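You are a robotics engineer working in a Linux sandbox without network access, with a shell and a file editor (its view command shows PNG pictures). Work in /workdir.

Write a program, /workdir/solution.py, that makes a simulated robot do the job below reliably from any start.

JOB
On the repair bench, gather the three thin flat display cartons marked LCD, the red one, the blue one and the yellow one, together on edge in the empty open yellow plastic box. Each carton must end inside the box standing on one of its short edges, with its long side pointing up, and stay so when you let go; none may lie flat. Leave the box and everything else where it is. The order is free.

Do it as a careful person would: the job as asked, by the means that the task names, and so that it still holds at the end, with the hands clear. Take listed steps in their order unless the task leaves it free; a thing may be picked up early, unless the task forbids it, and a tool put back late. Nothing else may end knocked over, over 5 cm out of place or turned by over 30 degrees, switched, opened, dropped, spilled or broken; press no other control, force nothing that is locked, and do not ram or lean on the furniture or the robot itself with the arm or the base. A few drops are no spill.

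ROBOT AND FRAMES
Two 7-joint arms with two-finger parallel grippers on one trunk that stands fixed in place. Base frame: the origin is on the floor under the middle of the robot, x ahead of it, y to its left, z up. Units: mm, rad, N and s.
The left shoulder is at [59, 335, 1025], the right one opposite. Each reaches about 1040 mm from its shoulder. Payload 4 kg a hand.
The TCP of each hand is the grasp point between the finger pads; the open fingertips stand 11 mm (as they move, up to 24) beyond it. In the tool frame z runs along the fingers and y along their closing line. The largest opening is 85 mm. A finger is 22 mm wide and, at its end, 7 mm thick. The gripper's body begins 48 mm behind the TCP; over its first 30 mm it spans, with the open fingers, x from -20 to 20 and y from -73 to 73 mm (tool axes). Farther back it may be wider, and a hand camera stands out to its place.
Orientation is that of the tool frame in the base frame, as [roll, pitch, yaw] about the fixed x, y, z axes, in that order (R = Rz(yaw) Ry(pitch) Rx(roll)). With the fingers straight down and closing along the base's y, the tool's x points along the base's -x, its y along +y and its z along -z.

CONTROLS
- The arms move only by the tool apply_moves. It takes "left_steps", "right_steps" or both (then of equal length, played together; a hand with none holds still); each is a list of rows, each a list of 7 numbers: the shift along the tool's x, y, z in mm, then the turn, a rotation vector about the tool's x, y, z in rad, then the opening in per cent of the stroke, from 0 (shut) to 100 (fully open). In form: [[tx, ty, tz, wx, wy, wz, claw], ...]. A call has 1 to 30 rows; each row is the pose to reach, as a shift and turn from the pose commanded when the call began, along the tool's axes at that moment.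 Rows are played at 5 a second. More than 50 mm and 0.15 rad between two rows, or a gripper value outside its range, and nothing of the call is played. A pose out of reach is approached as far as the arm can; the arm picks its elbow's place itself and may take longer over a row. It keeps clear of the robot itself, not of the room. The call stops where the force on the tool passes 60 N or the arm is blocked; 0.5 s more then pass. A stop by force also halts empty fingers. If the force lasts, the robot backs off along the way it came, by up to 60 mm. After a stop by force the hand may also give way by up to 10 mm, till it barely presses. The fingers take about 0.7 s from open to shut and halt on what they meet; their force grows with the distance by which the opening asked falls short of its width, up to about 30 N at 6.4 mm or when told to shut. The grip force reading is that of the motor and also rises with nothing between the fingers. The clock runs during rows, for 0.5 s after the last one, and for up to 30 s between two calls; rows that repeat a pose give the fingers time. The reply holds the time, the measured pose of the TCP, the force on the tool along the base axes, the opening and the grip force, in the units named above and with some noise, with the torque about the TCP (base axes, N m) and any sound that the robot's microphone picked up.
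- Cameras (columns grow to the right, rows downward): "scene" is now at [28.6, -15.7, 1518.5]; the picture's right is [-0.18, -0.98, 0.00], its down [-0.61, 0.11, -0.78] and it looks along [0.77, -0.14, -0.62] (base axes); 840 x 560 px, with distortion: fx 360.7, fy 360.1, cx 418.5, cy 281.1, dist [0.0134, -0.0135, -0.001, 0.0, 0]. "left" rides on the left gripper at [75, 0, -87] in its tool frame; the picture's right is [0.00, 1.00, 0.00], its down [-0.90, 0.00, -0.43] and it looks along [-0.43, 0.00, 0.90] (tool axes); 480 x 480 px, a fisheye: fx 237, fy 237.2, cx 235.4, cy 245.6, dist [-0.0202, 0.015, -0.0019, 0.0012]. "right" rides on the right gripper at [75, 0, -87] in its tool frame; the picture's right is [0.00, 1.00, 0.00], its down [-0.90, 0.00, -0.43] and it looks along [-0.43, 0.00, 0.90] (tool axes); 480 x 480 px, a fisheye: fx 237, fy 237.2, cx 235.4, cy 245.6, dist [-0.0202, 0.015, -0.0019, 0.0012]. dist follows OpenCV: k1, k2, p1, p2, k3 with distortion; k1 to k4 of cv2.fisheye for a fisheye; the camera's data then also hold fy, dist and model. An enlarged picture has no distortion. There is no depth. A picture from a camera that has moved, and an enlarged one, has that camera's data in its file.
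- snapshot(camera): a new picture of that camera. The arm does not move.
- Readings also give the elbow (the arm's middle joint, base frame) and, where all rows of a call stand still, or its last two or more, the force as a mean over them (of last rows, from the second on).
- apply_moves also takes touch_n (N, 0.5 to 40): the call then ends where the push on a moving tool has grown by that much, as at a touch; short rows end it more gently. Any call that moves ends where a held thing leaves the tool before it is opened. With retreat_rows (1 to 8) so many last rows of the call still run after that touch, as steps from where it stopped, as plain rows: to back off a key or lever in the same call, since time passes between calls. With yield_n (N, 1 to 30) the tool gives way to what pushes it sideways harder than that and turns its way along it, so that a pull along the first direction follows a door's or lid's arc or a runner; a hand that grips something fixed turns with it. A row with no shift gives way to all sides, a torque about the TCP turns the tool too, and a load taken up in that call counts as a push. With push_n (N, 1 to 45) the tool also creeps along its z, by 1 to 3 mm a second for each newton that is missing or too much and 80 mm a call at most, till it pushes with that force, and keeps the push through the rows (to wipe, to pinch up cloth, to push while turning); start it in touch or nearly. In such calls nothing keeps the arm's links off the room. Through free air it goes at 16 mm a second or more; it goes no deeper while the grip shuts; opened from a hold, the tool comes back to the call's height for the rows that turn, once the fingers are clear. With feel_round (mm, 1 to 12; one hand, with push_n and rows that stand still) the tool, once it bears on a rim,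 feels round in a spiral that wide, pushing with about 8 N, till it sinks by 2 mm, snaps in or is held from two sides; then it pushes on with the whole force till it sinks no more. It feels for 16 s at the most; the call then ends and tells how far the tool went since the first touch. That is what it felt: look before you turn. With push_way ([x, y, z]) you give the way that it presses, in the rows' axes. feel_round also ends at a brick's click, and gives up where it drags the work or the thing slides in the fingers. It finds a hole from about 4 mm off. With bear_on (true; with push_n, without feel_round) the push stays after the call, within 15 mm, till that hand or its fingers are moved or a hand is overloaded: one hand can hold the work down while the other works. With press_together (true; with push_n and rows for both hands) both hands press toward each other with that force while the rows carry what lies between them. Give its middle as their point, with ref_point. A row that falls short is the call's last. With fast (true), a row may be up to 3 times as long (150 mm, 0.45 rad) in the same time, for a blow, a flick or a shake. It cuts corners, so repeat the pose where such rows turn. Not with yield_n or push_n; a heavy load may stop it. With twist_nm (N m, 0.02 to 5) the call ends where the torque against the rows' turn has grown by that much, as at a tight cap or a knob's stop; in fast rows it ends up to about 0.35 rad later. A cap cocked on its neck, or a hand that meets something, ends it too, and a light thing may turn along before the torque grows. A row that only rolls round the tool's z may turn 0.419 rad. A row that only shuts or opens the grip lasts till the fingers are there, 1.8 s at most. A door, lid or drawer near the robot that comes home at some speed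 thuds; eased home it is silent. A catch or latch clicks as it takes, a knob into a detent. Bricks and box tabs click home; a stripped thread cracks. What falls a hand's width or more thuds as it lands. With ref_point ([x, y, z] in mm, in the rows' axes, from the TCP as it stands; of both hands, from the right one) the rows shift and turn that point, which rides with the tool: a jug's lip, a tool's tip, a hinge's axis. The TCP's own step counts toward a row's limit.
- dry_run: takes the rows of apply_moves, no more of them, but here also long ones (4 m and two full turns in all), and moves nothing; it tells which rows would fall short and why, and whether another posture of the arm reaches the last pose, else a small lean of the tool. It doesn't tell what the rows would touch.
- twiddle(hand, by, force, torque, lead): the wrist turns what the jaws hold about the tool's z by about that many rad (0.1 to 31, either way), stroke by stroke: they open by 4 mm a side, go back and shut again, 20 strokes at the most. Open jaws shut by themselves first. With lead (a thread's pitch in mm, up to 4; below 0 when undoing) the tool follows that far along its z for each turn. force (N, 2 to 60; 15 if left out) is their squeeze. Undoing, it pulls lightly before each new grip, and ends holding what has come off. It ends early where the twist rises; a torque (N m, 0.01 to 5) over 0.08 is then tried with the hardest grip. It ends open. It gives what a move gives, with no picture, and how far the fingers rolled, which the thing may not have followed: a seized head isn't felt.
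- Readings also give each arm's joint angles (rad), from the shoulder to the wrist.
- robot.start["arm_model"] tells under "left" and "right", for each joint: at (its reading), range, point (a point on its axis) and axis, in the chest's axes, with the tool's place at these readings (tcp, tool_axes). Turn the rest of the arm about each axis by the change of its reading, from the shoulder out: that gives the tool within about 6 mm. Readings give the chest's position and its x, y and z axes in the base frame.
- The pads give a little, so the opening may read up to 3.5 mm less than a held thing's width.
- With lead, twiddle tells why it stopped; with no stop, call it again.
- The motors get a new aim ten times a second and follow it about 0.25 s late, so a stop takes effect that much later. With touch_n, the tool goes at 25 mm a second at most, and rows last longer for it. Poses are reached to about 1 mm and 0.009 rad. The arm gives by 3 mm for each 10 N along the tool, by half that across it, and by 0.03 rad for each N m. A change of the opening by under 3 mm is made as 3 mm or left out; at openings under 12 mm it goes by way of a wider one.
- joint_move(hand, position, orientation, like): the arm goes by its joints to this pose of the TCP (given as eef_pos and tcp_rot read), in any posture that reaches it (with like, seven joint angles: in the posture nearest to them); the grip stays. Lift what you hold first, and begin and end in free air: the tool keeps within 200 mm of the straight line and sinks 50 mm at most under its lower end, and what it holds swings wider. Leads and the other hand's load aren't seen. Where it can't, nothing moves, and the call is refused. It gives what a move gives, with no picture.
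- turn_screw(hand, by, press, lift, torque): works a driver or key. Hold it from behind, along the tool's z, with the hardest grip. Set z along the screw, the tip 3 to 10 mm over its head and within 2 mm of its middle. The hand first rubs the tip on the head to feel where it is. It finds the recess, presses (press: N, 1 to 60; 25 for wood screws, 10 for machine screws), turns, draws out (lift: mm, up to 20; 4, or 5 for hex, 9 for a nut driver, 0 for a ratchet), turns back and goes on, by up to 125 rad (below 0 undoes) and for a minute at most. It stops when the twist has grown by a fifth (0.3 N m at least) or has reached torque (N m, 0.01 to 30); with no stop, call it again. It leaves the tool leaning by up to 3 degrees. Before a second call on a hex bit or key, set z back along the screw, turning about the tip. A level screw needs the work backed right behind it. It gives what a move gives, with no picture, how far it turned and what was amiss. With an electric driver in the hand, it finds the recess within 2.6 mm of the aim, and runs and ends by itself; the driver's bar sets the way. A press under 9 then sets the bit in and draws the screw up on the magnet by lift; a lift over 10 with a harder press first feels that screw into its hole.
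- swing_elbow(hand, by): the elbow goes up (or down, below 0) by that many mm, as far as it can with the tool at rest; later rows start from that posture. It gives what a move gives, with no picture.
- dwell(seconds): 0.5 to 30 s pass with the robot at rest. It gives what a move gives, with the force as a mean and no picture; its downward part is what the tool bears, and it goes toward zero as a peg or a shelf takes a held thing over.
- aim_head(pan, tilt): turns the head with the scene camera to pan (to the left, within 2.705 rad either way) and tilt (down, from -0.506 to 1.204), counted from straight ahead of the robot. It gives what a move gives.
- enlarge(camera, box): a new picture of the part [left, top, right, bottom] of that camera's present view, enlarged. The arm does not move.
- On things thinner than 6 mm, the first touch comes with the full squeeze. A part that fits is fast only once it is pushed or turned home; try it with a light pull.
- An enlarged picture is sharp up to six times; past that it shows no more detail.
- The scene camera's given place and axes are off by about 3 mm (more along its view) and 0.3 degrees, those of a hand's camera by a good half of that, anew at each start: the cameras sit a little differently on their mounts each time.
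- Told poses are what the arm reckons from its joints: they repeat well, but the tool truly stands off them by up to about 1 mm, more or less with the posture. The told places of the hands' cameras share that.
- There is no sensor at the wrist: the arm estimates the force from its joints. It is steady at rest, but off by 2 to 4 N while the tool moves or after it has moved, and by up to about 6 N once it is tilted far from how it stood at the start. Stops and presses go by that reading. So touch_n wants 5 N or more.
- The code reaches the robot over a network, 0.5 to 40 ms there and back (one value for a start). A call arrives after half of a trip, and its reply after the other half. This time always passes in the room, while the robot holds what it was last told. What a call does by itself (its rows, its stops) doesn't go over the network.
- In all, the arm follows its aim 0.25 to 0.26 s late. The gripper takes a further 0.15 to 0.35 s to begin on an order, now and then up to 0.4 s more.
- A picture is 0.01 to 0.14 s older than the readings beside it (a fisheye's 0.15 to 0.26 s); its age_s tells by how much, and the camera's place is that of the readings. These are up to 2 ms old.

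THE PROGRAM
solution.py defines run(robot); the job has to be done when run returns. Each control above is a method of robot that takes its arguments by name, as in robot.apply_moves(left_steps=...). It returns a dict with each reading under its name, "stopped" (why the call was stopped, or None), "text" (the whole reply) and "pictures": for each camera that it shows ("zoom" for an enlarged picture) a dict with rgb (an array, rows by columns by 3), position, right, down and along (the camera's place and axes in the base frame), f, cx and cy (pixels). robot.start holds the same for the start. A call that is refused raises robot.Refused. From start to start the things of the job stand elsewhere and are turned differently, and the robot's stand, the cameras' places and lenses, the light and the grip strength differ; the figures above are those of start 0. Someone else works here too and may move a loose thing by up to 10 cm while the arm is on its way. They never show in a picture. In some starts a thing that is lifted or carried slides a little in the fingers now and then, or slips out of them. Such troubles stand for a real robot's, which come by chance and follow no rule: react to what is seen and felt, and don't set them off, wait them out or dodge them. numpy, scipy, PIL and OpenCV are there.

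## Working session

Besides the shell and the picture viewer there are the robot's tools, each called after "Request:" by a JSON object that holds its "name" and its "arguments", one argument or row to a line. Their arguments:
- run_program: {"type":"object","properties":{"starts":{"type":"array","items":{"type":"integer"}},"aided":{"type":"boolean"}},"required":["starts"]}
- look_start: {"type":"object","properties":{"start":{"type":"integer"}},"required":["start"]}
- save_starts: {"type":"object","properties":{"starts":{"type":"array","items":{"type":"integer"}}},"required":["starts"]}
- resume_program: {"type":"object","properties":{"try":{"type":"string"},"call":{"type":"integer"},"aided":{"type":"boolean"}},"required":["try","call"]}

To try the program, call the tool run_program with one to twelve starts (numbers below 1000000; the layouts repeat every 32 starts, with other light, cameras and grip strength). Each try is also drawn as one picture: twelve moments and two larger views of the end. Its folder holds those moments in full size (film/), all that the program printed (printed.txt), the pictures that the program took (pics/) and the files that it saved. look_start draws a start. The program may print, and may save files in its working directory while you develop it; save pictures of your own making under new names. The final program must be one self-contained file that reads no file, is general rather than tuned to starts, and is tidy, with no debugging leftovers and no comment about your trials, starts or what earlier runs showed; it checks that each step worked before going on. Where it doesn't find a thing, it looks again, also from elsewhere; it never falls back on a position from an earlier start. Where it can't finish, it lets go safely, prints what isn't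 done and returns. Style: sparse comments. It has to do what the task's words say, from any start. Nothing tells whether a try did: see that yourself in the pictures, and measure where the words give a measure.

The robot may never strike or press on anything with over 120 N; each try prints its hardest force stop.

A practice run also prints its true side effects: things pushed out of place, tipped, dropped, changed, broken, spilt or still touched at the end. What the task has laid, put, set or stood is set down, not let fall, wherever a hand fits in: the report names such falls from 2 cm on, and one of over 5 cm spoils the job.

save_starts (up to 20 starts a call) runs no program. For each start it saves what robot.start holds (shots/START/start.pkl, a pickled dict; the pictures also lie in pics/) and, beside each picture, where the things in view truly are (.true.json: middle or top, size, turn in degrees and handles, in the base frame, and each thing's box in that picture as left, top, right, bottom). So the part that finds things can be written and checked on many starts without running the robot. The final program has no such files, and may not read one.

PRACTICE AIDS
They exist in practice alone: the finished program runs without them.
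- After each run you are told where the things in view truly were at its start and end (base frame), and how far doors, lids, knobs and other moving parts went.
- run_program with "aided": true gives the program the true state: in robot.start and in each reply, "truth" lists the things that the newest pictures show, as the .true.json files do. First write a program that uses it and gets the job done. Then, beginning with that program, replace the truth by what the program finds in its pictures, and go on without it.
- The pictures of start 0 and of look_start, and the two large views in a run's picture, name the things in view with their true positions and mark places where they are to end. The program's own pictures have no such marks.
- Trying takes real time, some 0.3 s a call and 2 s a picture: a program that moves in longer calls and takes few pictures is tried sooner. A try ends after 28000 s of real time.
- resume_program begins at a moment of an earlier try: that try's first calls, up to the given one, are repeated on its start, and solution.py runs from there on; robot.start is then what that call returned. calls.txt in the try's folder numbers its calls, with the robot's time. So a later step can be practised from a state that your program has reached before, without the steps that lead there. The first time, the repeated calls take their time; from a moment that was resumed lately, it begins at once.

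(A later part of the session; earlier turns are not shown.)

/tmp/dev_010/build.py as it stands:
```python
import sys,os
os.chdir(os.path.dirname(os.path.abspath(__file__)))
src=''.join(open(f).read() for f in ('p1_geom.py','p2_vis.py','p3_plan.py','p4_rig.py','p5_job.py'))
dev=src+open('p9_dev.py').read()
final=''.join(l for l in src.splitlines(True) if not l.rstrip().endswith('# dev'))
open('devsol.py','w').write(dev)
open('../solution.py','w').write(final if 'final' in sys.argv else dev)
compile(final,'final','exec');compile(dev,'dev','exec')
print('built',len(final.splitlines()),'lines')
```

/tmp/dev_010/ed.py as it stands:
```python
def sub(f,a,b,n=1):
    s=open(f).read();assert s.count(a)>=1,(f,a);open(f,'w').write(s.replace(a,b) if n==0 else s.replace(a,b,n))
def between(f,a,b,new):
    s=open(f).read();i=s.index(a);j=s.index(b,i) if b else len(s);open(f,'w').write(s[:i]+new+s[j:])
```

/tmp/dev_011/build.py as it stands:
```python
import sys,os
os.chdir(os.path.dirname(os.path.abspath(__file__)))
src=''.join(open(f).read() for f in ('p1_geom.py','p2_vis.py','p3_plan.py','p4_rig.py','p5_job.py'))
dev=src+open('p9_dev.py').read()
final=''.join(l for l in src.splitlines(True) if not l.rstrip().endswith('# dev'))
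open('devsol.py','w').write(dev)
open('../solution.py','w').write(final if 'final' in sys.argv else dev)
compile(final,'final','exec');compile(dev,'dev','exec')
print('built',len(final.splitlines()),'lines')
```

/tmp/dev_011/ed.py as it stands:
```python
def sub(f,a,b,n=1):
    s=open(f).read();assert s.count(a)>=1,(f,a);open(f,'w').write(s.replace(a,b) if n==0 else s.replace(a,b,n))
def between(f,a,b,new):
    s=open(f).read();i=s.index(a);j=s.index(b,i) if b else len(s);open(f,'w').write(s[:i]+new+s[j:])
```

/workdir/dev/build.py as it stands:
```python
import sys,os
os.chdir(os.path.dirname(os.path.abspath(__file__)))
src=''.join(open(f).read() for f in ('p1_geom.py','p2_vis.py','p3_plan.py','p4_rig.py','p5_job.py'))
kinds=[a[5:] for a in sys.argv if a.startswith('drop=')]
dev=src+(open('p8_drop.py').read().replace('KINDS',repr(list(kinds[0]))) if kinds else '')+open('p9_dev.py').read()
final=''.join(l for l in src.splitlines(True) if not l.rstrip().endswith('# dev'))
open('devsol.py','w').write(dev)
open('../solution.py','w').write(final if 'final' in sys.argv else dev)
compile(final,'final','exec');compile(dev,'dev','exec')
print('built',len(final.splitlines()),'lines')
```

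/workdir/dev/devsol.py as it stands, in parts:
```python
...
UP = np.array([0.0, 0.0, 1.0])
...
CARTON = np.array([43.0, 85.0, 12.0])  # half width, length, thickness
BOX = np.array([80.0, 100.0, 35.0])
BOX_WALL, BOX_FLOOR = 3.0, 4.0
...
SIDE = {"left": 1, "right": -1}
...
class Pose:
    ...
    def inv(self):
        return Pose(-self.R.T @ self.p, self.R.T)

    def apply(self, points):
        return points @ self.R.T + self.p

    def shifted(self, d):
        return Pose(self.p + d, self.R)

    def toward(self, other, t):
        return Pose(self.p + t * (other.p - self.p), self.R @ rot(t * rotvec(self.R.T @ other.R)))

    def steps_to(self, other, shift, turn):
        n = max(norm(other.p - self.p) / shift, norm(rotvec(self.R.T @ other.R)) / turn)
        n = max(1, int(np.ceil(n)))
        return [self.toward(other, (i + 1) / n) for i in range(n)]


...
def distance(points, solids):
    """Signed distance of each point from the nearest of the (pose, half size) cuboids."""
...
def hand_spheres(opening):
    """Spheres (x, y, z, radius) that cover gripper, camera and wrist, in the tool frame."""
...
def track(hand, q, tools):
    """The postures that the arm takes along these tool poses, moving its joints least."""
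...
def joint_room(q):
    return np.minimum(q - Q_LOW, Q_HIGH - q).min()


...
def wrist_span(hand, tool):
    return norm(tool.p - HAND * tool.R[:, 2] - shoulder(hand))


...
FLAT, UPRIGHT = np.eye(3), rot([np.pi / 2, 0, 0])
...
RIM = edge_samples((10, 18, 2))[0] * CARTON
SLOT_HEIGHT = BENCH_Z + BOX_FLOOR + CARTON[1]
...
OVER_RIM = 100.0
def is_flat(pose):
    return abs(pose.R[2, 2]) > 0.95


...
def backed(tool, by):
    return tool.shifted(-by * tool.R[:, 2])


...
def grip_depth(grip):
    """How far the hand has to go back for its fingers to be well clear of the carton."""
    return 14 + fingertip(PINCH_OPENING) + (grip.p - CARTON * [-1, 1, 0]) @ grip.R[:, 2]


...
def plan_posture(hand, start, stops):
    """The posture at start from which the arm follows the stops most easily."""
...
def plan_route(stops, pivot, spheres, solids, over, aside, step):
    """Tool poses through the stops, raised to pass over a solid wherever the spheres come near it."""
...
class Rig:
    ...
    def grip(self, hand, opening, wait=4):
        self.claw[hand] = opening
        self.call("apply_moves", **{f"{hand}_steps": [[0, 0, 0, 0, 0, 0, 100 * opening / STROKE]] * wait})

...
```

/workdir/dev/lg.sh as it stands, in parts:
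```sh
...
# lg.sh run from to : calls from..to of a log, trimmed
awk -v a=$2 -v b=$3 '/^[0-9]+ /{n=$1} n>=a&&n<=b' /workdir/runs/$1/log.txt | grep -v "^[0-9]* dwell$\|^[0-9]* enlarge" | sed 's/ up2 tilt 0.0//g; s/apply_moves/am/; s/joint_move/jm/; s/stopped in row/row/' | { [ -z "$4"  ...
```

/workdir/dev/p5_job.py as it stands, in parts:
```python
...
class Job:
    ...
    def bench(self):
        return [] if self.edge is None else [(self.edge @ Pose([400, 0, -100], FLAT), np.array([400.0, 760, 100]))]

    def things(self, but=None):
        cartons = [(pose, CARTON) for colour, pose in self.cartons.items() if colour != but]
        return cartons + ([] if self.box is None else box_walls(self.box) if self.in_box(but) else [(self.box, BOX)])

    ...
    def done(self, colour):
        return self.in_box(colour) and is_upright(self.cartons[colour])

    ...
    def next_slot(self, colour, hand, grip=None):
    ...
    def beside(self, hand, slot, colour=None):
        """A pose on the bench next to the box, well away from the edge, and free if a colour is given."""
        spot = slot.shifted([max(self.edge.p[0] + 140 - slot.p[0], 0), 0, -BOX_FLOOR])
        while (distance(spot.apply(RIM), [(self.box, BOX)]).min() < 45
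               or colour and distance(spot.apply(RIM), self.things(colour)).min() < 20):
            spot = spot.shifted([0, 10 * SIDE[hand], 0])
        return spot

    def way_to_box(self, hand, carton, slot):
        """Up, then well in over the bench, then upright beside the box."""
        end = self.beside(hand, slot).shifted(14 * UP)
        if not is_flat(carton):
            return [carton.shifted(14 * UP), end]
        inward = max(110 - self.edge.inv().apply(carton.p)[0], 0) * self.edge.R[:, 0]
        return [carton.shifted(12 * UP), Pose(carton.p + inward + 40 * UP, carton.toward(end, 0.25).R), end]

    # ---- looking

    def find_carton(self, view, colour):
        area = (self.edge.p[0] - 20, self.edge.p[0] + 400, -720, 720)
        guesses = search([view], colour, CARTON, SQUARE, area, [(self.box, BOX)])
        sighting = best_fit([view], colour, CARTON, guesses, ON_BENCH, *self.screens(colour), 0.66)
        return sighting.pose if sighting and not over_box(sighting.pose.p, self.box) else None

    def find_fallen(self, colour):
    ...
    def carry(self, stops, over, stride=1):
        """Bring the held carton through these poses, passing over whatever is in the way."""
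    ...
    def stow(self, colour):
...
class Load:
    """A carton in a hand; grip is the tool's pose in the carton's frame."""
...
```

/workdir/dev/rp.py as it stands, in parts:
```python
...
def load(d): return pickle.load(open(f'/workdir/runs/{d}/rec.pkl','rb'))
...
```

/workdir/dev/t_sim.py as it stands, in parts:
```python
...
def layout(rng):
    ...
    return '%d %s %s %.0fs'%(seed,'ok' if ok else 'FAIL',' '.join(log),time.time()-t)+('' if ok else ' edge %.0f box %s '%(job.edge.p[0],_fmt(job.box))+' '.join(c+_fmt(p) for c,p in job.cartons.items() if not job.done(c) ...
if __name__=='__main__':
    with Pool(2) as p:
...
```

View /tmp/a.png

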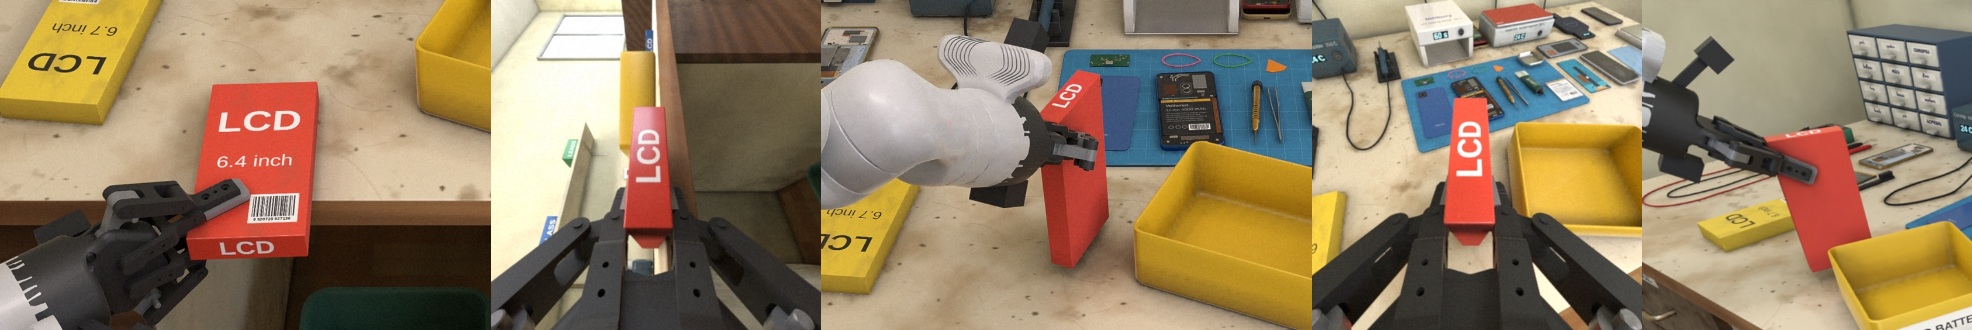

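Request:
{"name": "resume_program", "arguments": {
  "try": "019_start1000",
  "call": 53,
  "aided": true
}}

```text
start 1000: the program crashed; ended at 95 s after 1 calls; force stops 0; side effects: display box is still touched; picture: runs/020_start1000/film.png
truly, at the start (base frame, mm): display carton middle [806.0, 173.0, 812.0], turned -87.0 degrees; dead cell box top [834.0, -68.0, 804.0], turned -23.0 degrees; display carton middle [882.0, -401.0, 812.0], turned -128.0 degrees; display carton middle [872.0, 343.0, 812.0], turned 84.0 degrees
truly, at the end (base frame, mm): display carton middle [679.0, 153.0, 838.0], turned 180.0 degrees; dead cell box top [834.0, -68.0, 804.0], turned -23.0 degrees; display carton middle [882.0, -401.0, 812.0], turned -128.0 degrees; display carton middle [872.0, 343.0, 812.0], turned 84.0 degrees; used-battery box middle [834.0, -68.0, 835.0], turned -23.0 degrees; speaker cover middle [1029.0, -5.0, 809.0], turned -86.0 degrees; blue back cover middle [1095.0, 100.0, 805.0], turned -93.0 degrees; phone battery middle [1076.0, 1.0, 809.0], turned -86.0 degrees; blue opened phone middle [1095.0, 0.0, 808.0], turned -86.0 degrees; long tweezers middle [1089.0, -103.0, 807.0], turned -88.0 degrees; board cover middle [1142.0, 3.0, 809.0], turned -86.0 degrees; brass precision screwdriver middle [1085.0, -79.0, 809.0], turned -94.0 degrees; work board middle [1115.0, -50.0, 802.0], turned -90.0 degrees; board brush middle [1070.0, 355.0, 807.0], turned -90.0 degrees; iron cord middle [1157.0, 253.0, 807.0]
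truly, parts that move: tool drawer slides from 0 (shut) to 340 (open) mm: 0 at the start, 0 to 0 on the way, 0 at the end
95.3 [822.8, 117.3, 1042.3] 0.0 stopped in row 5 (left hand): the held thing left the tool; the commanded pose is now the measured one [] [([686.0, 153.0, 841.0], 83, -180.0)]
Traceback (most recent call last):
  File "solution.py", line 8, in run
    show(robot.snapshot(camera="scene"))
    ~~~~^^^^^^^^^^^^^^^^^^^^^^^^^^^^^^^^
  File "solution.py", line 4, in show
    print(r["time_s"], r["left_eef_pos"], r["left_opening"], r.get("stopped"), [v for k, v in r.items() if "sound" in k],
          ~^^^^^^^^^^
KeyError: 'time_s'
```

```bash
cd /workdir; cp /tmp/final_v1.py solution.py; md5sum solution.py
```

```text
3f05371d4f80522b978f1d2a5ccdaf14  solution.py
```

```bash
cd /workdir/runs; for d in 013_start20 013_start9 014_start36 017_start47; do echo == $d; grep -E "# held|left the tool|# survey" $d/log.txt | grep -B1 -A1 "op0.0.*left the tool" | sed -E 's/ F\[.*//; s/share.*//; s/ up2 tilt 0.0//g; s/box \[[^|]*\|//' | cut -c1-130; done; grep -m1 "# survey" 013_start8/log.txt | cut -c1-60; cd ../dev; grep -n "beside\|way_to_box" p5_job.py; sed -n 1,40p t_sim.py
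```

```text
== 013_start20
   # held red [[833.1 138.  888.9] yaw 3.6 up1 tilt 8.1 
48 apply_moves l5 t81 p[ 806.   135.8 1053.7]
   # survey edge [700.5   0.  800. ] yaw -0.1  red [823.4 137.9 885. ] yaw 3.8 up1 tilt 0.0 | yellow [846.4 421.8 812. ] yaw 57.1 
== 013_start9
   # held red [[853.9  99.2 884.5] yaw -3.4 up1 tilt 0.9 
47 apply_moves l6 t80 p[ 815.6  102.2 1062. ]
   # survey edge [701.   0. 800.] yaw -0.0  red [826.4 102.5 885. ] yaw -3.6 up1 tilt 0.0 | yellow [846.8 354.6 812. ] yaw -67.6 |
== 014_start36
   # held red [[861.2 106.8 885.4] yaw 14.3 up1 tilt 0.3 
54 apply_moves l6 t91 p[ 835.1  100.2 1034.3]
   # survey edge [701.5   0.  800. ] yaw -0.2  red [862. 108. 885.] yaw 14.1 up1 tilt 0.0 | yellow [859.8 379.2 812. ] yaw 59.5 | 
== 017_start47
   # held red [[831.7  54.2 885.4] yaw -10.6 up1 tilt 3.7 
58 apply_moves l6 t90 p[ 805.1   58.  1064.5]
   # survey edge [649.2   0.  800. ] yaw -0.0  red [700.   79.1 843. ] yaw -9.9 up0 tilt 0.0 | yellow [730.  382.9 812. ] yaw -9.1
--
   # held red [[837.   52.6 897.6] yaw -10.4 up1 tilt 0.5 
155 apply_moves l5 t262 p[ 808.5   56.8 1060.8]
   # survey edge [649.2   0.  800. ] yaw -0.0  red [836.6  54.3 885. ] yaw -10.5 up1 tilt 0.0 | yellow [730.7 383.  812. ] yaw -9.
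   # survey edge [697.6   0.  800. ] yaw -0.2 up2 tilt 0.0 b
75:    def beside(self, hand, slot, colour=None):
83:    def way_to_box(self, hand, carton, slot):
84:        """Up, then well in over the bench, then upright beside the box."""
85:        end = self.beside(hand, slot).shifted(14 * UP)
344:        stops = self.way_to_box(hand, grasp.carton, slot) + [slot.shifted(OVER_RIM * UP), slot]
423:            spot = self.beside(load.hand, Pose([*self.box.p[:2], SLOT_HEIGHT], UPRIGHT), load.colour)
460:            self.carry(self.way_to_box(hand, self.cartons[colour], slot), 14.0)
exec(open('/workdir/dev/rp.py').read())
from multiprocessing import Pool
def layout(rng):
    while True:
        ex=rng.choice([650,700,750]);edge=Pose([ex+rng.normal(0,8),0,800],rot_z(rng.normal(0,.02)))
        box=edge@Pose([rng.uniform(85,165),rng.uniform(-125,10),35],rot_z(rng.uniform(0,np.pi)))
        if edge.inv().apply(corners(box,BOX))[:,0].min()<-3: continue
        cs=[]
        for lo,hi in ((70,250),(-450,-240),(260,460)):
            for _ in range(50):
                c=edge@Pose([rng.uniform(55,215),rng.uniform(lo,hi),12],rot_z(rng.uniform(0,np.pi)))
                if edge.inv().apply(corners(c,CARTON))[:,0].min()>5 and distance(c.apply(RIM),[(box,BOX)]+[(o,CARTON) for o in cs]).min()>20: cs.append(c);break
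        if len(cs)<3: continue
        k=rng.integers(3)
        for _ in range(50):
            c=cs[k].shifted(rng.uniform(60,100)*heading(rng.uniform(-2,2)))
            if edge.inv().apply(c.p)[0]>50 and distance(c.apply(RIM),[(box,BOX)]+[(o,CARTON) for j,o in enumerate(cs) if j!=k]).min()>4: cs[k]=c;break
        return edge,box,dict(zip(('red','blue','yellow'),cs))
def one(seed):
    rng=np.random.default_rng(seed);job=Job(types.SimpleNamespace(start={}));job.edge,job.box,job.cartons=layout(rng);job.box_measured=True
    first=dict(job.cartons);log=[]
    def inspect(hand,c):
        carton=job.cartons[c];foot=job.edge.apply(job.edge.inv().apply(carton.p)*[0,1,0]);plan_outlook(hand,0.6*carton.p+0.4*foot,job.things(),300)
    def drag(hand,c,plan):
        e=plan[1][-1];job.cartons[c]=Pose(e.p+np.r_[rng.normal(0,2.5,2),0]+2*job.edge.R[:,0],rot_z(rng.normal(0,.03))@e.R);log.append('P' if plan[3]==PULL_OPENING else 'D')
    def pinch(hand,c,g,slot):
        log.append('%s%s(%.1f,%d)'%(c[0],hand[0].upper(),g.cost,pad_inset(g.grip)[1]));job.rig.tool=lambda h:g.carton@g.grip;return g.grip
    def set_down(slot):
        l=job.load;s=job.next_slot(l.colour,l.hand,l.grip);job.cartons[l.colour]=s
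        o=[(p,CARTON) for c,p in job.cartons.items() if c!=l.colour and job.in_box(c)]
        log.append('g%.0f s%.0f;'%(min(99,hand_gap([s@l.grip],RELEASE_OPENING,o)),wrist_span(l.hand,s.shifted(OVER_RIM*UP)@l.grip)))
    job.inspect,job.drag,job.pinch,job.set_down=inspect,drag,pinch,set_down
    t=time.time()
    for _ in range(12):
        todo=[c for c in job.cartons if not job.done(c) and job.tries[c]<3]
        if not todo:break
        try: job.stow(min(todo,key=lambda c:(job.tries[c],norm(job.cartons[c].p-job.box.p))))
        except Trouble as w: log.append('T')
    ok=all(job.done(c) for c in COLOURS)
    return '%d %s %s %.0fs'%(seed,'ok' if ok else 'FAIL',' '.join(log),time.time()-t)+('' if ok else ' edge %.0f box %s '%(job.edge.p[0],_fmt(job.box))+' '.join(c+_fmt(p) for c,p in job.cartons.items() if not job.done(c)))
```

```bash
cd /workdir/dev; cp p5_job.py /tmp/p5_v1.py; cat > /tmp/e.py <<'E'
exec(open('ed.py').read())
f='p5_job.py'
between(f,'    def beside(self','    # ---- looking','''    def beside(self, hand, slot, depth, solids=()):
        """A pose on the bench next to the box, clear of the solids and at least this far from the edge."""
        spot = slot.shifted([max(self.edge.p[0] + depth - slot.p[0], 0), 0, -BOX_FLOOR])
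        while distance(spot.apply(RIM), [(self.box, BOX)]).min() < 45 or distance(spot.apply(RIM), solids).min() < 20:
            spot = spot.shifted([0, 10 * SIDE[hand], 0])
        return spot

    def way_to_box(self, load, carton, slot):
        """Up, in over the bench, then upright beside the box, far enough in that a fall stays on the bench."""
        for depth in range(220, 139, -20):
            spot = self.beside(load.hand, slot, depth)
            room = min(distance(spot.apply(RIM), self.things(load.colour)).min(),
                       distance(self.clutter, [(spot, CARTON)]).min(initial=99))
            if room > 15 and wrist_span(load.hand, spot.shifted(OVER_RIM * UP) @ load.grip) < 695:
                break
        end = spot.shifted(14 * UP)
        if not is_flat(carton):
            return [carton.shifted(14 * UP), end]
        inward = max(110 - self.edge.inv().apply(carton.p)[0], 0) * self.edge.R[:, 0]
        return [carton.shifted(12 * UP), Pose(carton.p + inward + 40 * UP, carton.toward(end, 0.25).R), end]

''')
sub(f,'''        stops = self.way_to_box(hand, grasp.carton, slot) + [slot.shifted(OVER_RIM * UP), slot]
''','''        stops = self.way_to_box(Load(hand, colour, grasp.grip), grasp.carton, slot)
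        stops += [stops[-1].shifted((OVER_RIM - 10) * UP), slot.shifted(OVER_RIM * UP), slot]
''')
sub(f,'self.carry(self.way_to_box(hand, self.cartons[colour], slot), 14.0)','self.carry(self.way_to_box(load, self.cartons[colour], slot), 14.0)')
sub(f,'''            spot = self.beside(load.hand, Pose([*self.box.p[:2], SLOT_HEIGHT], UPRIGHT), load.colour)
''','''            middle = Pose([*self.box.p[:2], SLOT_HEIGHT], UPRIGHT)
            spot = self.beside(load.hand, middle, 140, self.things(load.colour))
''')
E
python3 /tmp/e.py; cat > t_way.py <<'E'
src=open('/workdir/dev/t_sim.py').read()
exec(src[:src.index('def one(')])
def one(seed):
    rng=np.random.default_rng(seed);job=Job(types.SimpleNamespace(start={}));job.edge,job.box,job.cartons=layout(rng);job.box_measured=True;out=[]
    def drag(hand,c,plan): job.cartons[c]=plan[1][-1].shifted(2*job.edge.R[:,0])
    def pinch(hand,c,g,slot):
        tool=g.carton@g.grip;ready=backed(tool,grip_depth(g.grip));row=[]
        new=job.way_to_box(Load(hand,c,g.grip),g.carton,slot)
        e=job.beside(hand,slot,140).shifted(14*UP);old=[new[0],Pose(new[1].p,g.carton.toward(e,.25).R),e]
        for stops in (old,new):
            st=stops+[stops[-1].shifted(90*UP),slot.shifted(OVER_RIM*UP),slot];tools=[ready,tool]+[s@g.grip for s in st]
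            q=plan_posture(hand,ready.shifted(170*UP),tools);way=[ready.shifted(170*UP)]
            for s in tools: way+=way[-1].steps_to(s,40,.12)
            qs=track(hand,q,way);held=g.grip.inv()
            sph=np.vstack([hand_spheres(24.0),np.column_stack([held.apply(RIM),np.zeros(len(RIM))])])
            sol=[(p,CARTON) for k,p in job.cartons.items() if k!=c]+[(job.box,BOX)]+job.bench()
            r1=plan_route([tool]+[s@g.grip for s in stops],held.p,sph,sol,14.,8.,17.);r2=plan_route([s@g.grip for s in st[-3:-1]],held.p,sph,sol,30.,8.,17.)
            row+=[job.edge.inv().apply(stops[-1].p)[0],joint_room(qs),np.abs(np.diff(qs,axis=0)).max(),max((t@held).p[2] for t in r1),max((t@held).p[2] for t in r2)]
        out.append(row);job.rig.tool=lambda h:tool;return g.grip
    def set_down(slot): l=job.load;job.cartons[l.colour]=job.next_slot(l.colour,l.hand,l.grip)
    job.inspect,job.drag,job.pinch,job.set_down=(lambda h,c:0),drag,pinch,set_down
    for _ in range(6):
        todo=[c for c in job.cartons if not job.done(c) and job.tries[c]<2]
        if not todo:break
        try: job.stow(min(todo,key=job.urgency))
        except Trouble: pass
    return out
if __name__=='__main__':
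    with Pool(2) as p:a=np.array(sum(p.map(one,range(50)),[]))
    np.set_printoptions(precision=2);print(len(a),'depth room rate z1 z2 | old, new');print(np.percentile(a,[0,3,10,50,90,97,100],axis=0))
E
time OMP_NUM_THREADS=1 python3 t_way.py
```

```text
150 depth room rate z1 z2 | old, new
[[ 127.32    0.16    0.09  899.9   989.    163.11    0.16    0.1   899.9   989.  ]
 [ 134.15    0.26    0.11  900.74  989.    193.71    0.25    0.11  900.74  989.  ]
 [ 137.31    0.28    0.12  901.47  989.    202.38    0.28    0.13  901.47  989.  ]
 [ 142.53    0.33    0.15  903.83  989.    219.9     0.33    0.17  903.83  989.  ]
 [ 168.88    0.64    0.21  906.22  989.    223.68    0.64    0.24  906.08  989.  ]
 [ 178.72    0.7     0.27  907.23  989.    225.47    0.7     0.33  906.96  989.  ]
 [ 193.47    0.72    0.33  948.99 1089.    227.59    0.71    0.37  948.99 1089.  ]]
real	3m57.550s
user	7m1.979s
sys	0m3.495s
```

```bash
cd /workdir; python3 dev/build.py; python3 -c "import solution; print('ok')"
```

```text
built 1554 lines
ok
```

Request:
{"name": "run_program", "arguments": {
  "starts": [1000,1309,1618,1721,1927,27,101,307,47,28],
  "aided": true
}}

```text
start 1000: the program ran to its end; ended at 311 s after 201 calls; force stops 0; side effects: none; picture: runs/021_start1000/film.png
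truly, at the start (base frame, mm): display carton middle [806.0, 173.0, 812.0], turned -87.0 degrees; dead cell box top [834.0, -68.0, 804.0], turned -23.0 degrees; display carton middle [882.0, -401.0, 812.0], turned -128.0 degrees; display carton middle [872.0, 343.0, 812.0], turned 84.0 degrees
truly, at the end (base frame, mm): display carton middle [842.0, -71.0, 889.0], turned -21.0 degrees; dead cell box top [834.0, -68.0, 804.0], turned -23.0 degrees; display carton middle [794.0, -122.0, 889.0], turned 159.0 degrees; display carton middle [847.0, -2.0, 889.0], turned -24.0 degrees
truly, parts that move: tool drawer slides from 0 (shut) to 340 (open) mm: 0 at the start, 0 to 0 on the way, 0 at the end; tare key slides from 0 (shut) to 2 (open) mm: -0 at the start, -0 to -0 on the way, -0 at the end; right cupboard door turns from 0 (shut) to 100 (open) degrees: 0 at the start, 0 to 0 on the way, 0 at the end; left cupboard door turns from 0 (shut) to 100 (open) degrees: 0 at the start, 0 to 0 on the way, 0 at the end; display drawer slides from 0 (shut) to 340 (open) mm: 0 at the start, 0 to 0 on the way, 0 at the end
All three cartons stand in the box.
calls 201 real 387 s

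start 1309: the program ran to its end; ended at 304 s after 205 calls; force stops 0; side effects: none; picture: runs/021_start1309/film.png
truly, at the start (base frame, mm): display carton middle [830.0, 150.0, 812.0], turned -90.0 degrees; dead cell box top [813.0, -22.0, 804.0], turned -14.0 degrees; display carton middle [889.0, -294.0, 812.0], turned 151.0 degrees; display carton middle [862.0, 303.0, 812.0], turned 121.0 degrees
truly, at the end (base frame, mm): display carton middle [823.0, -22.0, 889.0], turned 166.0 degrees; dead cell box top [813.0, -22.0, 804.0], turned -15.0 degrees; display carton middle [783.0, -80.0, 889.0], turned 166.0 degrees; display carton middle [815.0, 46.0, 889.0], turned 166.0 degrees
truly, parts that move: tool drawer slides from 0 (shut) to 340 (open) mm: 0 at the start, 0 to 0 on the way, 0 at the end; left cupboard door turns from 0 (shut) to 100 (open) degrees: 0 at the start, 0 to 0 on the way, 0 at the end; display drawer slides from 0 (shut) to 340 (open) mm: 0 at the start, 0 to 0 on the way, 0 at the end
All three cartons stand in the box.
calls 205 real 384 s

start 1618: the program ran to its end; ended at 306 s after 215 calls; force stops 0; side effects: none; picture: runs/021_start1618/film.png
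truly, at the start (base frame, mm): display carton middle [761.0, 122.0, 812.0], turned 48.0 degrees; dead cell box top [807.0, -89.0, 804.0], turned -177.0 degrees; display carton middle [807.0, -390.0, 812.0], turned -27.0 degrees; display carton middle [718.0, 366.0, 812.0], turned -20.0 degrees
truly, at the end (base frame, mm): display carton middle [817.0, -86.0, 889.0], turned 3.0 degrees; dead cell box top [807.0, -89.0, 804.0], turned -177.0 degrees; display carton middle [791.0, -152.0, 889.0], turned 3.0 degrees; display carton middle [787.0, -23.0, 889.0], turned 0.0 degrees
truly, parts that move: tool drawer slides from 0 (shut) to 340 (open) mm: 0 at the start, 0 to 0 on the way, 0 at the end; tare key slides from 0 (shut) to 2 (open) mm: -0 at the start, -0 to -0 on the way, -0 at the end; left cupboard door turns from 0 (shut) to 100 (open) degrees: 0 at the start, 0 to 0 on the way, 0 at the end; display drawer slides from 0 (shut) to 340 (open) mm: 0 at the start, 0 to 0 on the way, 0 at the end; multimeter dial turns from 0 (shut) to 60 (open) degrees: 0 at the start, 0 to 0 on the way, 0 at the end
All three cartons stand in the box.
calls 215 real 402 s

start 1721: the program ran to its end; ended at 283 s after 191 calls; force stops 0; side effects: none; picture: runs/021_start1721/film.png
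truly, at the start (base frame, mm): display carton middle [768.0, 184.0, 812.0], turned -111.0 degrees; dead cell box top [822.0, -29.0, 804.0], turned 8.0 degrees; display carton middle [873.0, -265.0, 812.0], turned 139.0 degrees; display carton middle [897.0, 442.0, 812.0], turned 158.0 degrees
truly, at the end (base frame, mm): display carton middle [827.0, -31.0, 889.0], turned -173.0 degrees; dead cell box top [822.0, -29.0, 804.0], turned 8.0 degrees; display carton middle [816.0, -97.0, 889.0], turned -173.0 degrees; display carton middle [796.0, 29.0, 889.0], turned -177.0 degrees
truly, parts that move: left cupboard door turns from 0 (shut) to 100 (open) degrees: 0 at the start, 0 to 0 on the way, 0 at the end; tool drawer slides from 0 (shut) to 340 (open) mm: 0 at the start, 0 to 0 on the way, 0 at the end; multimeter dial turns from 0 (shut) to 60 (open) degrees: 0 at the start, 0 to 0 on the way, 0 at the end; display drawer slides from 0 (shut) to 340 (open) mm: 0 at the start, 0 to 0 on the way, 0 at the end
All three cartons stand in the box.
calls 191 real 350 s

start 1927: the program ran to its end; ended at 410 s after 262 calls; force stops 0; side effects: none; picture: runs/021_start1927/film.png
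truly, at the start (base frame, mm): display carton middle [898.0, 178.0, 812.0], turned -81.0 degrees; dead cell box top [833.0, -60.0, 804.0], turned -82.0 degrees; display carton middle [886.0, -333.0, 812.0], turned 170.0 degrees; display carton middle [799.0, 342.0, 812.0], turned 24.0 degrees
truly, at the end (base frame, mm): display carton middle [850.0, -57.0, 889.0], turned 7.0 degrees; dead cell box top [833.0, -60.0, 804.0], turned -82.0 degrees; display carton middle [801.0, -109.0, 889.0], turned -173.0 degrees; display carton middle [793.0, -18.0, 889.0], turned 7.0 degrees
truly, parts that move: tool drawer slides from 0 (shut) to 340 (open) mm: 0 at the start, 0 to 0 on the way, 0 at the end; left cupboard door turns from 0 (shut) to 100 (open) degrees: 0 at the start, 0 to 0 on the way, 0 at the end; display drawer slides from 0 (shut) to 340 (open) mm: 0 at the start, 0 to 0 on the way, 0 at the end
Looking again: the yellow carton has slipped out.
All three cartons stand in the box.
calls 262 real 493 s

start 27: the program ran to its end; ended at 298 s after 202 calls; force stops 0; side effects: none; picture: runs/021_start27/film.png
truly, at the start (base frame, mm): display carton middle [909.0, 194.0, 812.0], turned 180.0 degrees; dead cell box top [844.0, -44.0, 804.0], turned 95.0 degrees; display carton middle [806.0, -359.0, 812.0], turned 81.0 degrees; display carton middle [900.0, 432.0, 812.0], turned -151.0 degrees
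truly, at the end (base frame, mm): display carton middle [861.0, -40.0, 889.0], turned -177.0 degrees; dead cell box top [844.0, -44.0, 804.0], turned 95.0 degrees; display carton middle [810.0, -88.0, 889.0], turned 3.0 degrees; display carton middle [798.0, 4.0, 889.0], turned -173.0 degrees
truly, parts that move: tool drawer slides from 0 (shut) to 340 (open) mm: 0 at the start, 0 to 0 on the way, 0 at the end; tare key slides from 0 (shut) to 2 (open) mm: -0 at the start, -0 to -0 on the way, -0 at the end; left cupboard door turns from 0 (shut) to 100 (open) degrees: 0 at the start, 0 to 0 on the way, 0 at the end; right cupboard door turns from 0 (shut) to 100 (open) degrees: 0 at the start, 0 to 0 on the way, 0 at the end; multimeter dial turns from 0 (shut) to 60 (open) degrees: 0 at the start, 0 to 0 on the way, 0 at the end; display drawer slides from 0 (shut) to 340 (open) mm: 0 at the start, 0 to 0 on the way, 0 at the end
All three cartons stand in the box.
calls 202 real 391 s

start 101: the program ran to its end; ended at 289 s after 196 calls; force stops 0; side effects: none; picture: runs/021_start101/film.png
truly, at the start (base frame, mm): display carton middle [940.0, 80.0, 812.0], turned -86.0 degrees; dead cell box top [866.0, -120.0, 804.0], turned 72.0 degrees; display carton middle [923.0, -349.0, 812.0], turned 49.0 degrees; display carton middle [816.0, 321.0, 812.0], turned 149.0 degrees
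truly, at the end (base frame, mm): display carton middle [882.0, -126.0, 889.0], turned -17.0 degrees; dead cell box top [866.0, -120.0, 804.0], turned 72.0 degrees; display carton middle [817.0, -153.0, 889.0], turned -17.0 degrees; display carton middle [845.0, -66.0, 889.0], turned 162.0 degrees
truly, parts that move: tool drawer slides from 0 (shut) to 340 (open) mm: 0 at the start, 0 to 0 on the way, 0 at the end; left cupboard door turns from 0 (shut) to 100 (open) degrees: 0 at the start, 0 to 0 on the way, 0 at the end; display drawer slides from 0 (shut) to 340 (open) mm: 0 at the start, 0 to 0 on the way, 0 at the end
All three cartons stand in the box.
calls 196 real 384 s

start 307: the program ran to its end; ended at 293 s after 200 calls; force stops 0; side effects: none; picture: runs/021_start307/film.png
truly, at the start (base frame, mm): display carton middle [885.0, 246.0, 812.0], turned -87.0 degrees; dead cell box top [820.0, -52.0, 804.0], turned -158.0 degrees; display carton middle [853.0, -435.0, 812.0], turned -117.0 degrees; display carton middle [834.0, 392.0, 812.0], turned -64.0 degrees
truly, at the end (base frame, mm): display carton middle [826.0, -52.0, 889.0], turned 18.0 degrees; dead cell box top [820.0, -52.0, 804.0], turned -158.0 degrees; display carton middle [831.0, -119.0, 889.0], turned -159.0 degrees; display carton middle [781.0, -1.0, 889.0], turned 21.0 degrees
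truly, parts that move: tool drawer slides from 0 (shut) to 340 (open) mm: 0 at the start, 0 to 0 on the way, 0 at the end; multimeter dial turns from 0 (shut) to 60 (open) degrees: 0 at the start, 0 to 0 on the way, 0 at the end; display drawer slides from 0 (shut) to 340 (open) mm: 0 at the start, 0 to 0 on the way, 0 at the end; tare key slides from 0 (shut) to 2 (open) mm: -0 at the start, -0 to -0 on the way, -0 at the end; right cupboard door turns from 0 (shut) to 100 (open) degrees: 0 at the start, 0 to 0 on the way, 0 at the end; left cupboard door turns from 0 (shut) to 100 (open) degrees: 0 at the start, 0 to 0 on the way, 0 at the end
All three cartons stand in the box.
calls 200 real 383 s

start 47: the program ran to its end; ended at 491 s after 320 calls; force stops 0; side effects: none; picture: runs/021_start47/film.png
truly, at the start (base frame, mm): display carton middle [730.0, 136.0, 812.0], turned -10.0 degrees; dead cell box top [816.0, -84.0, 804.0], turned -100.0 degrees; display carton middle [773.0, -347.0, 812.0], turned -83.0 degrees; display carton middle [731.0, 381.0, 812.0], turned -9.0 degrees; used-battery box middle [816.0, -84.0, 835.0], turned -100.0 degrees
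truly, at the end (base frame, mm): display carton middle [835.0, -88.0, 889.0], turned -11.0 degrees; dead cell box top [816.0, -84.0, 804.0], turned -100.0 degrees; display carton middle [774.0, -122.0, 889.0], turned -11.0 degrees; display carton middle [791.0, -33.0, 889.0], turned -10.0 degrees
truly, parts that move: tool drawer slides from 0 (shut) to 340 (open) mm: 0 at the start, 0 to 0 on the way, 0 at the end; left cupboard door turns from 0 (shut) to 100 (open) degrees: 0 at the start, 0 to 0 on the way, 0 at the end; display drawer slides from 0 (shut) to 340 (open) mm: 0 at the start, 0 to 0 on the way, 0 at the end; multimeter dial turns from 0 (shut) to 60 (open) degrees: 0 at the start, 0 to 0 on the way, 0 at the end
Looking again: the blue carton has slipped out.
Looking again: the yellow carton has slipped out.
All three cartons stand in the box.
calls 320 real 602 s

start 28: the program ran to its end; ended at 288 s after 194 calls; force stops 0; side effects: none; picture: runs/021_start28/film.png
truly, at the start (base frame, mm): display carton middle [873.0, 103.0, 812.0], turned -89.0 degrees; dead cell box top [920.0, -50.0, 804.0], turned -90.0 degrees; display carton middle [833.0, -298.0, 812.0], turned -144.0 degrees; display carton middle [937.0, 295.0, 812.0], turned -44.0 degrees
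truly, at the end (base frame, mm): display carton middle [935.0, -49.0, 889.0], turned 0.0 degrees; dead cell box top [920.0, -50.0, 804.0], turned -90.0 degrees; display carton middle [884.0, -92.0, 889.0], turned -180.0 degrees; display carton middle [884.0, -3.0, 889.0], turned 0.0 degrees
truly, parts that move: tool drawer slides from 0 (shut) to 340 (open) mm: 0 at the start, 0 to 0 on the way, 0 at the end; left cupboard door turns from 0 (shut) to 100 (open) degrees: 0 at the start, 0 to 0 on the way, 0 at the end; display drawer slides from 0 (shut) to 340 (open) mm: 0 at the start, 0 to 0 on the way, 0 at the end
All three cartons stand in the box.
calls 194 real 378 s
```

```bash
cd /workdir && python3 dev/build.py final && python3 -c "import solution; print('ok')" && awk 'length>120' solution.py | wc -l; grep -n "note" solution.py | head; wc -l solution.py; md5sum solution.py; diff solution.py /tmp/final_v1.py
```

```text
built 1554 lines
ok
0
1554 solution.py
969c2241e99ab8e8ffb8710350947c36  solution.py
1069,1072c1069,1073
<     def beside(self, hand, slot, depth, solids=()):
<         """A pose on the bench next to the box, clear of the solids and at least this far from the edge."""
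<         spot = slot.shifted([max(self.edge.p[0] + depth - slot.p[0], 0), 0, -BOX_FLOOR])
<         while distance(spot.apply(RIM), [(self.box, BOX)]).min() < 45 or distance(spot.apply(RIM), solids).min() < 20:
---
>     def beside(self, hand, slot, colour=None):
>         """A pose on the bench next to the box, well away from the edge, and free if a colour is given."""
>         spot = slot.shifted([max(self.edge.p[0] + 140 - slot.p[0], 0), 0, -BOX_FLOOR])
>         while (distance(spot.apply(RIM), [(self.box, BOX)]).min() < 45
>                or colour and distance(spot.apply(RIM), self.things(colour)).min() < 20):
1076,1084c1077,1079
<     def way_to_box(self, load, carton, slot):
<         """Up, in over the bench, then upright beside the box, far enough in that a fall stays on the bench."""
<         for depth in range(220, 139, -20):
<             spot = self.beside(load.hand, slot, depth)
<             room = min(distance(spot.apply(RIM), self.things(load.colour)).min(),
<                        distance(self.clutter, [(spot, CARTON)]).min(initial=99))
<             if room > 15 and wrist_span(load.hand, spot.shifted(OVER_RIM * UP) @ load.grip) < 695:
<                 break
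<         end = spot.shifted(14 * UP)
---
>     def way_to_box(self, hand, carton, slot):
>         """Up, then well in over the bench, then upright beside the box."""
>         end = self.beside(hand, slot).shifted(14 * UP)
1333,1334c1328
<         stops = self.way_to_box(Load(hand, colour, grasp.grip), grasp.carton, slot)
<         stops += [stops[-1].shifted((OVER_RIM - 10) * UP), slot.shifted(OVER_RIM * UP), slot]
---
>         stops = self.way_to_box(hand, grasp.carton, slot) + [slot.shifted(OVER_RIM * UP), slot]
1411,1412c1405
<             middle = Pose([*self.box.p[:2], SLOT_HEIGHT], UPRIGHT)
<             spot = self.beside(load.hand, middle, 140, self.things(load.colour))
---
>             spot = self.beside(load.hand, Pose([*self.box.p[:2], SLOT_HEIGHT], UPRIGHT), load.colour)
1448c1441
<             self.carry(self.way_to_box(load, self.cartons[colour], slot), 14.0)
---
>             self.carry(self.way_to_box(hand, self.cartons[colour], slot), 14.0)
```

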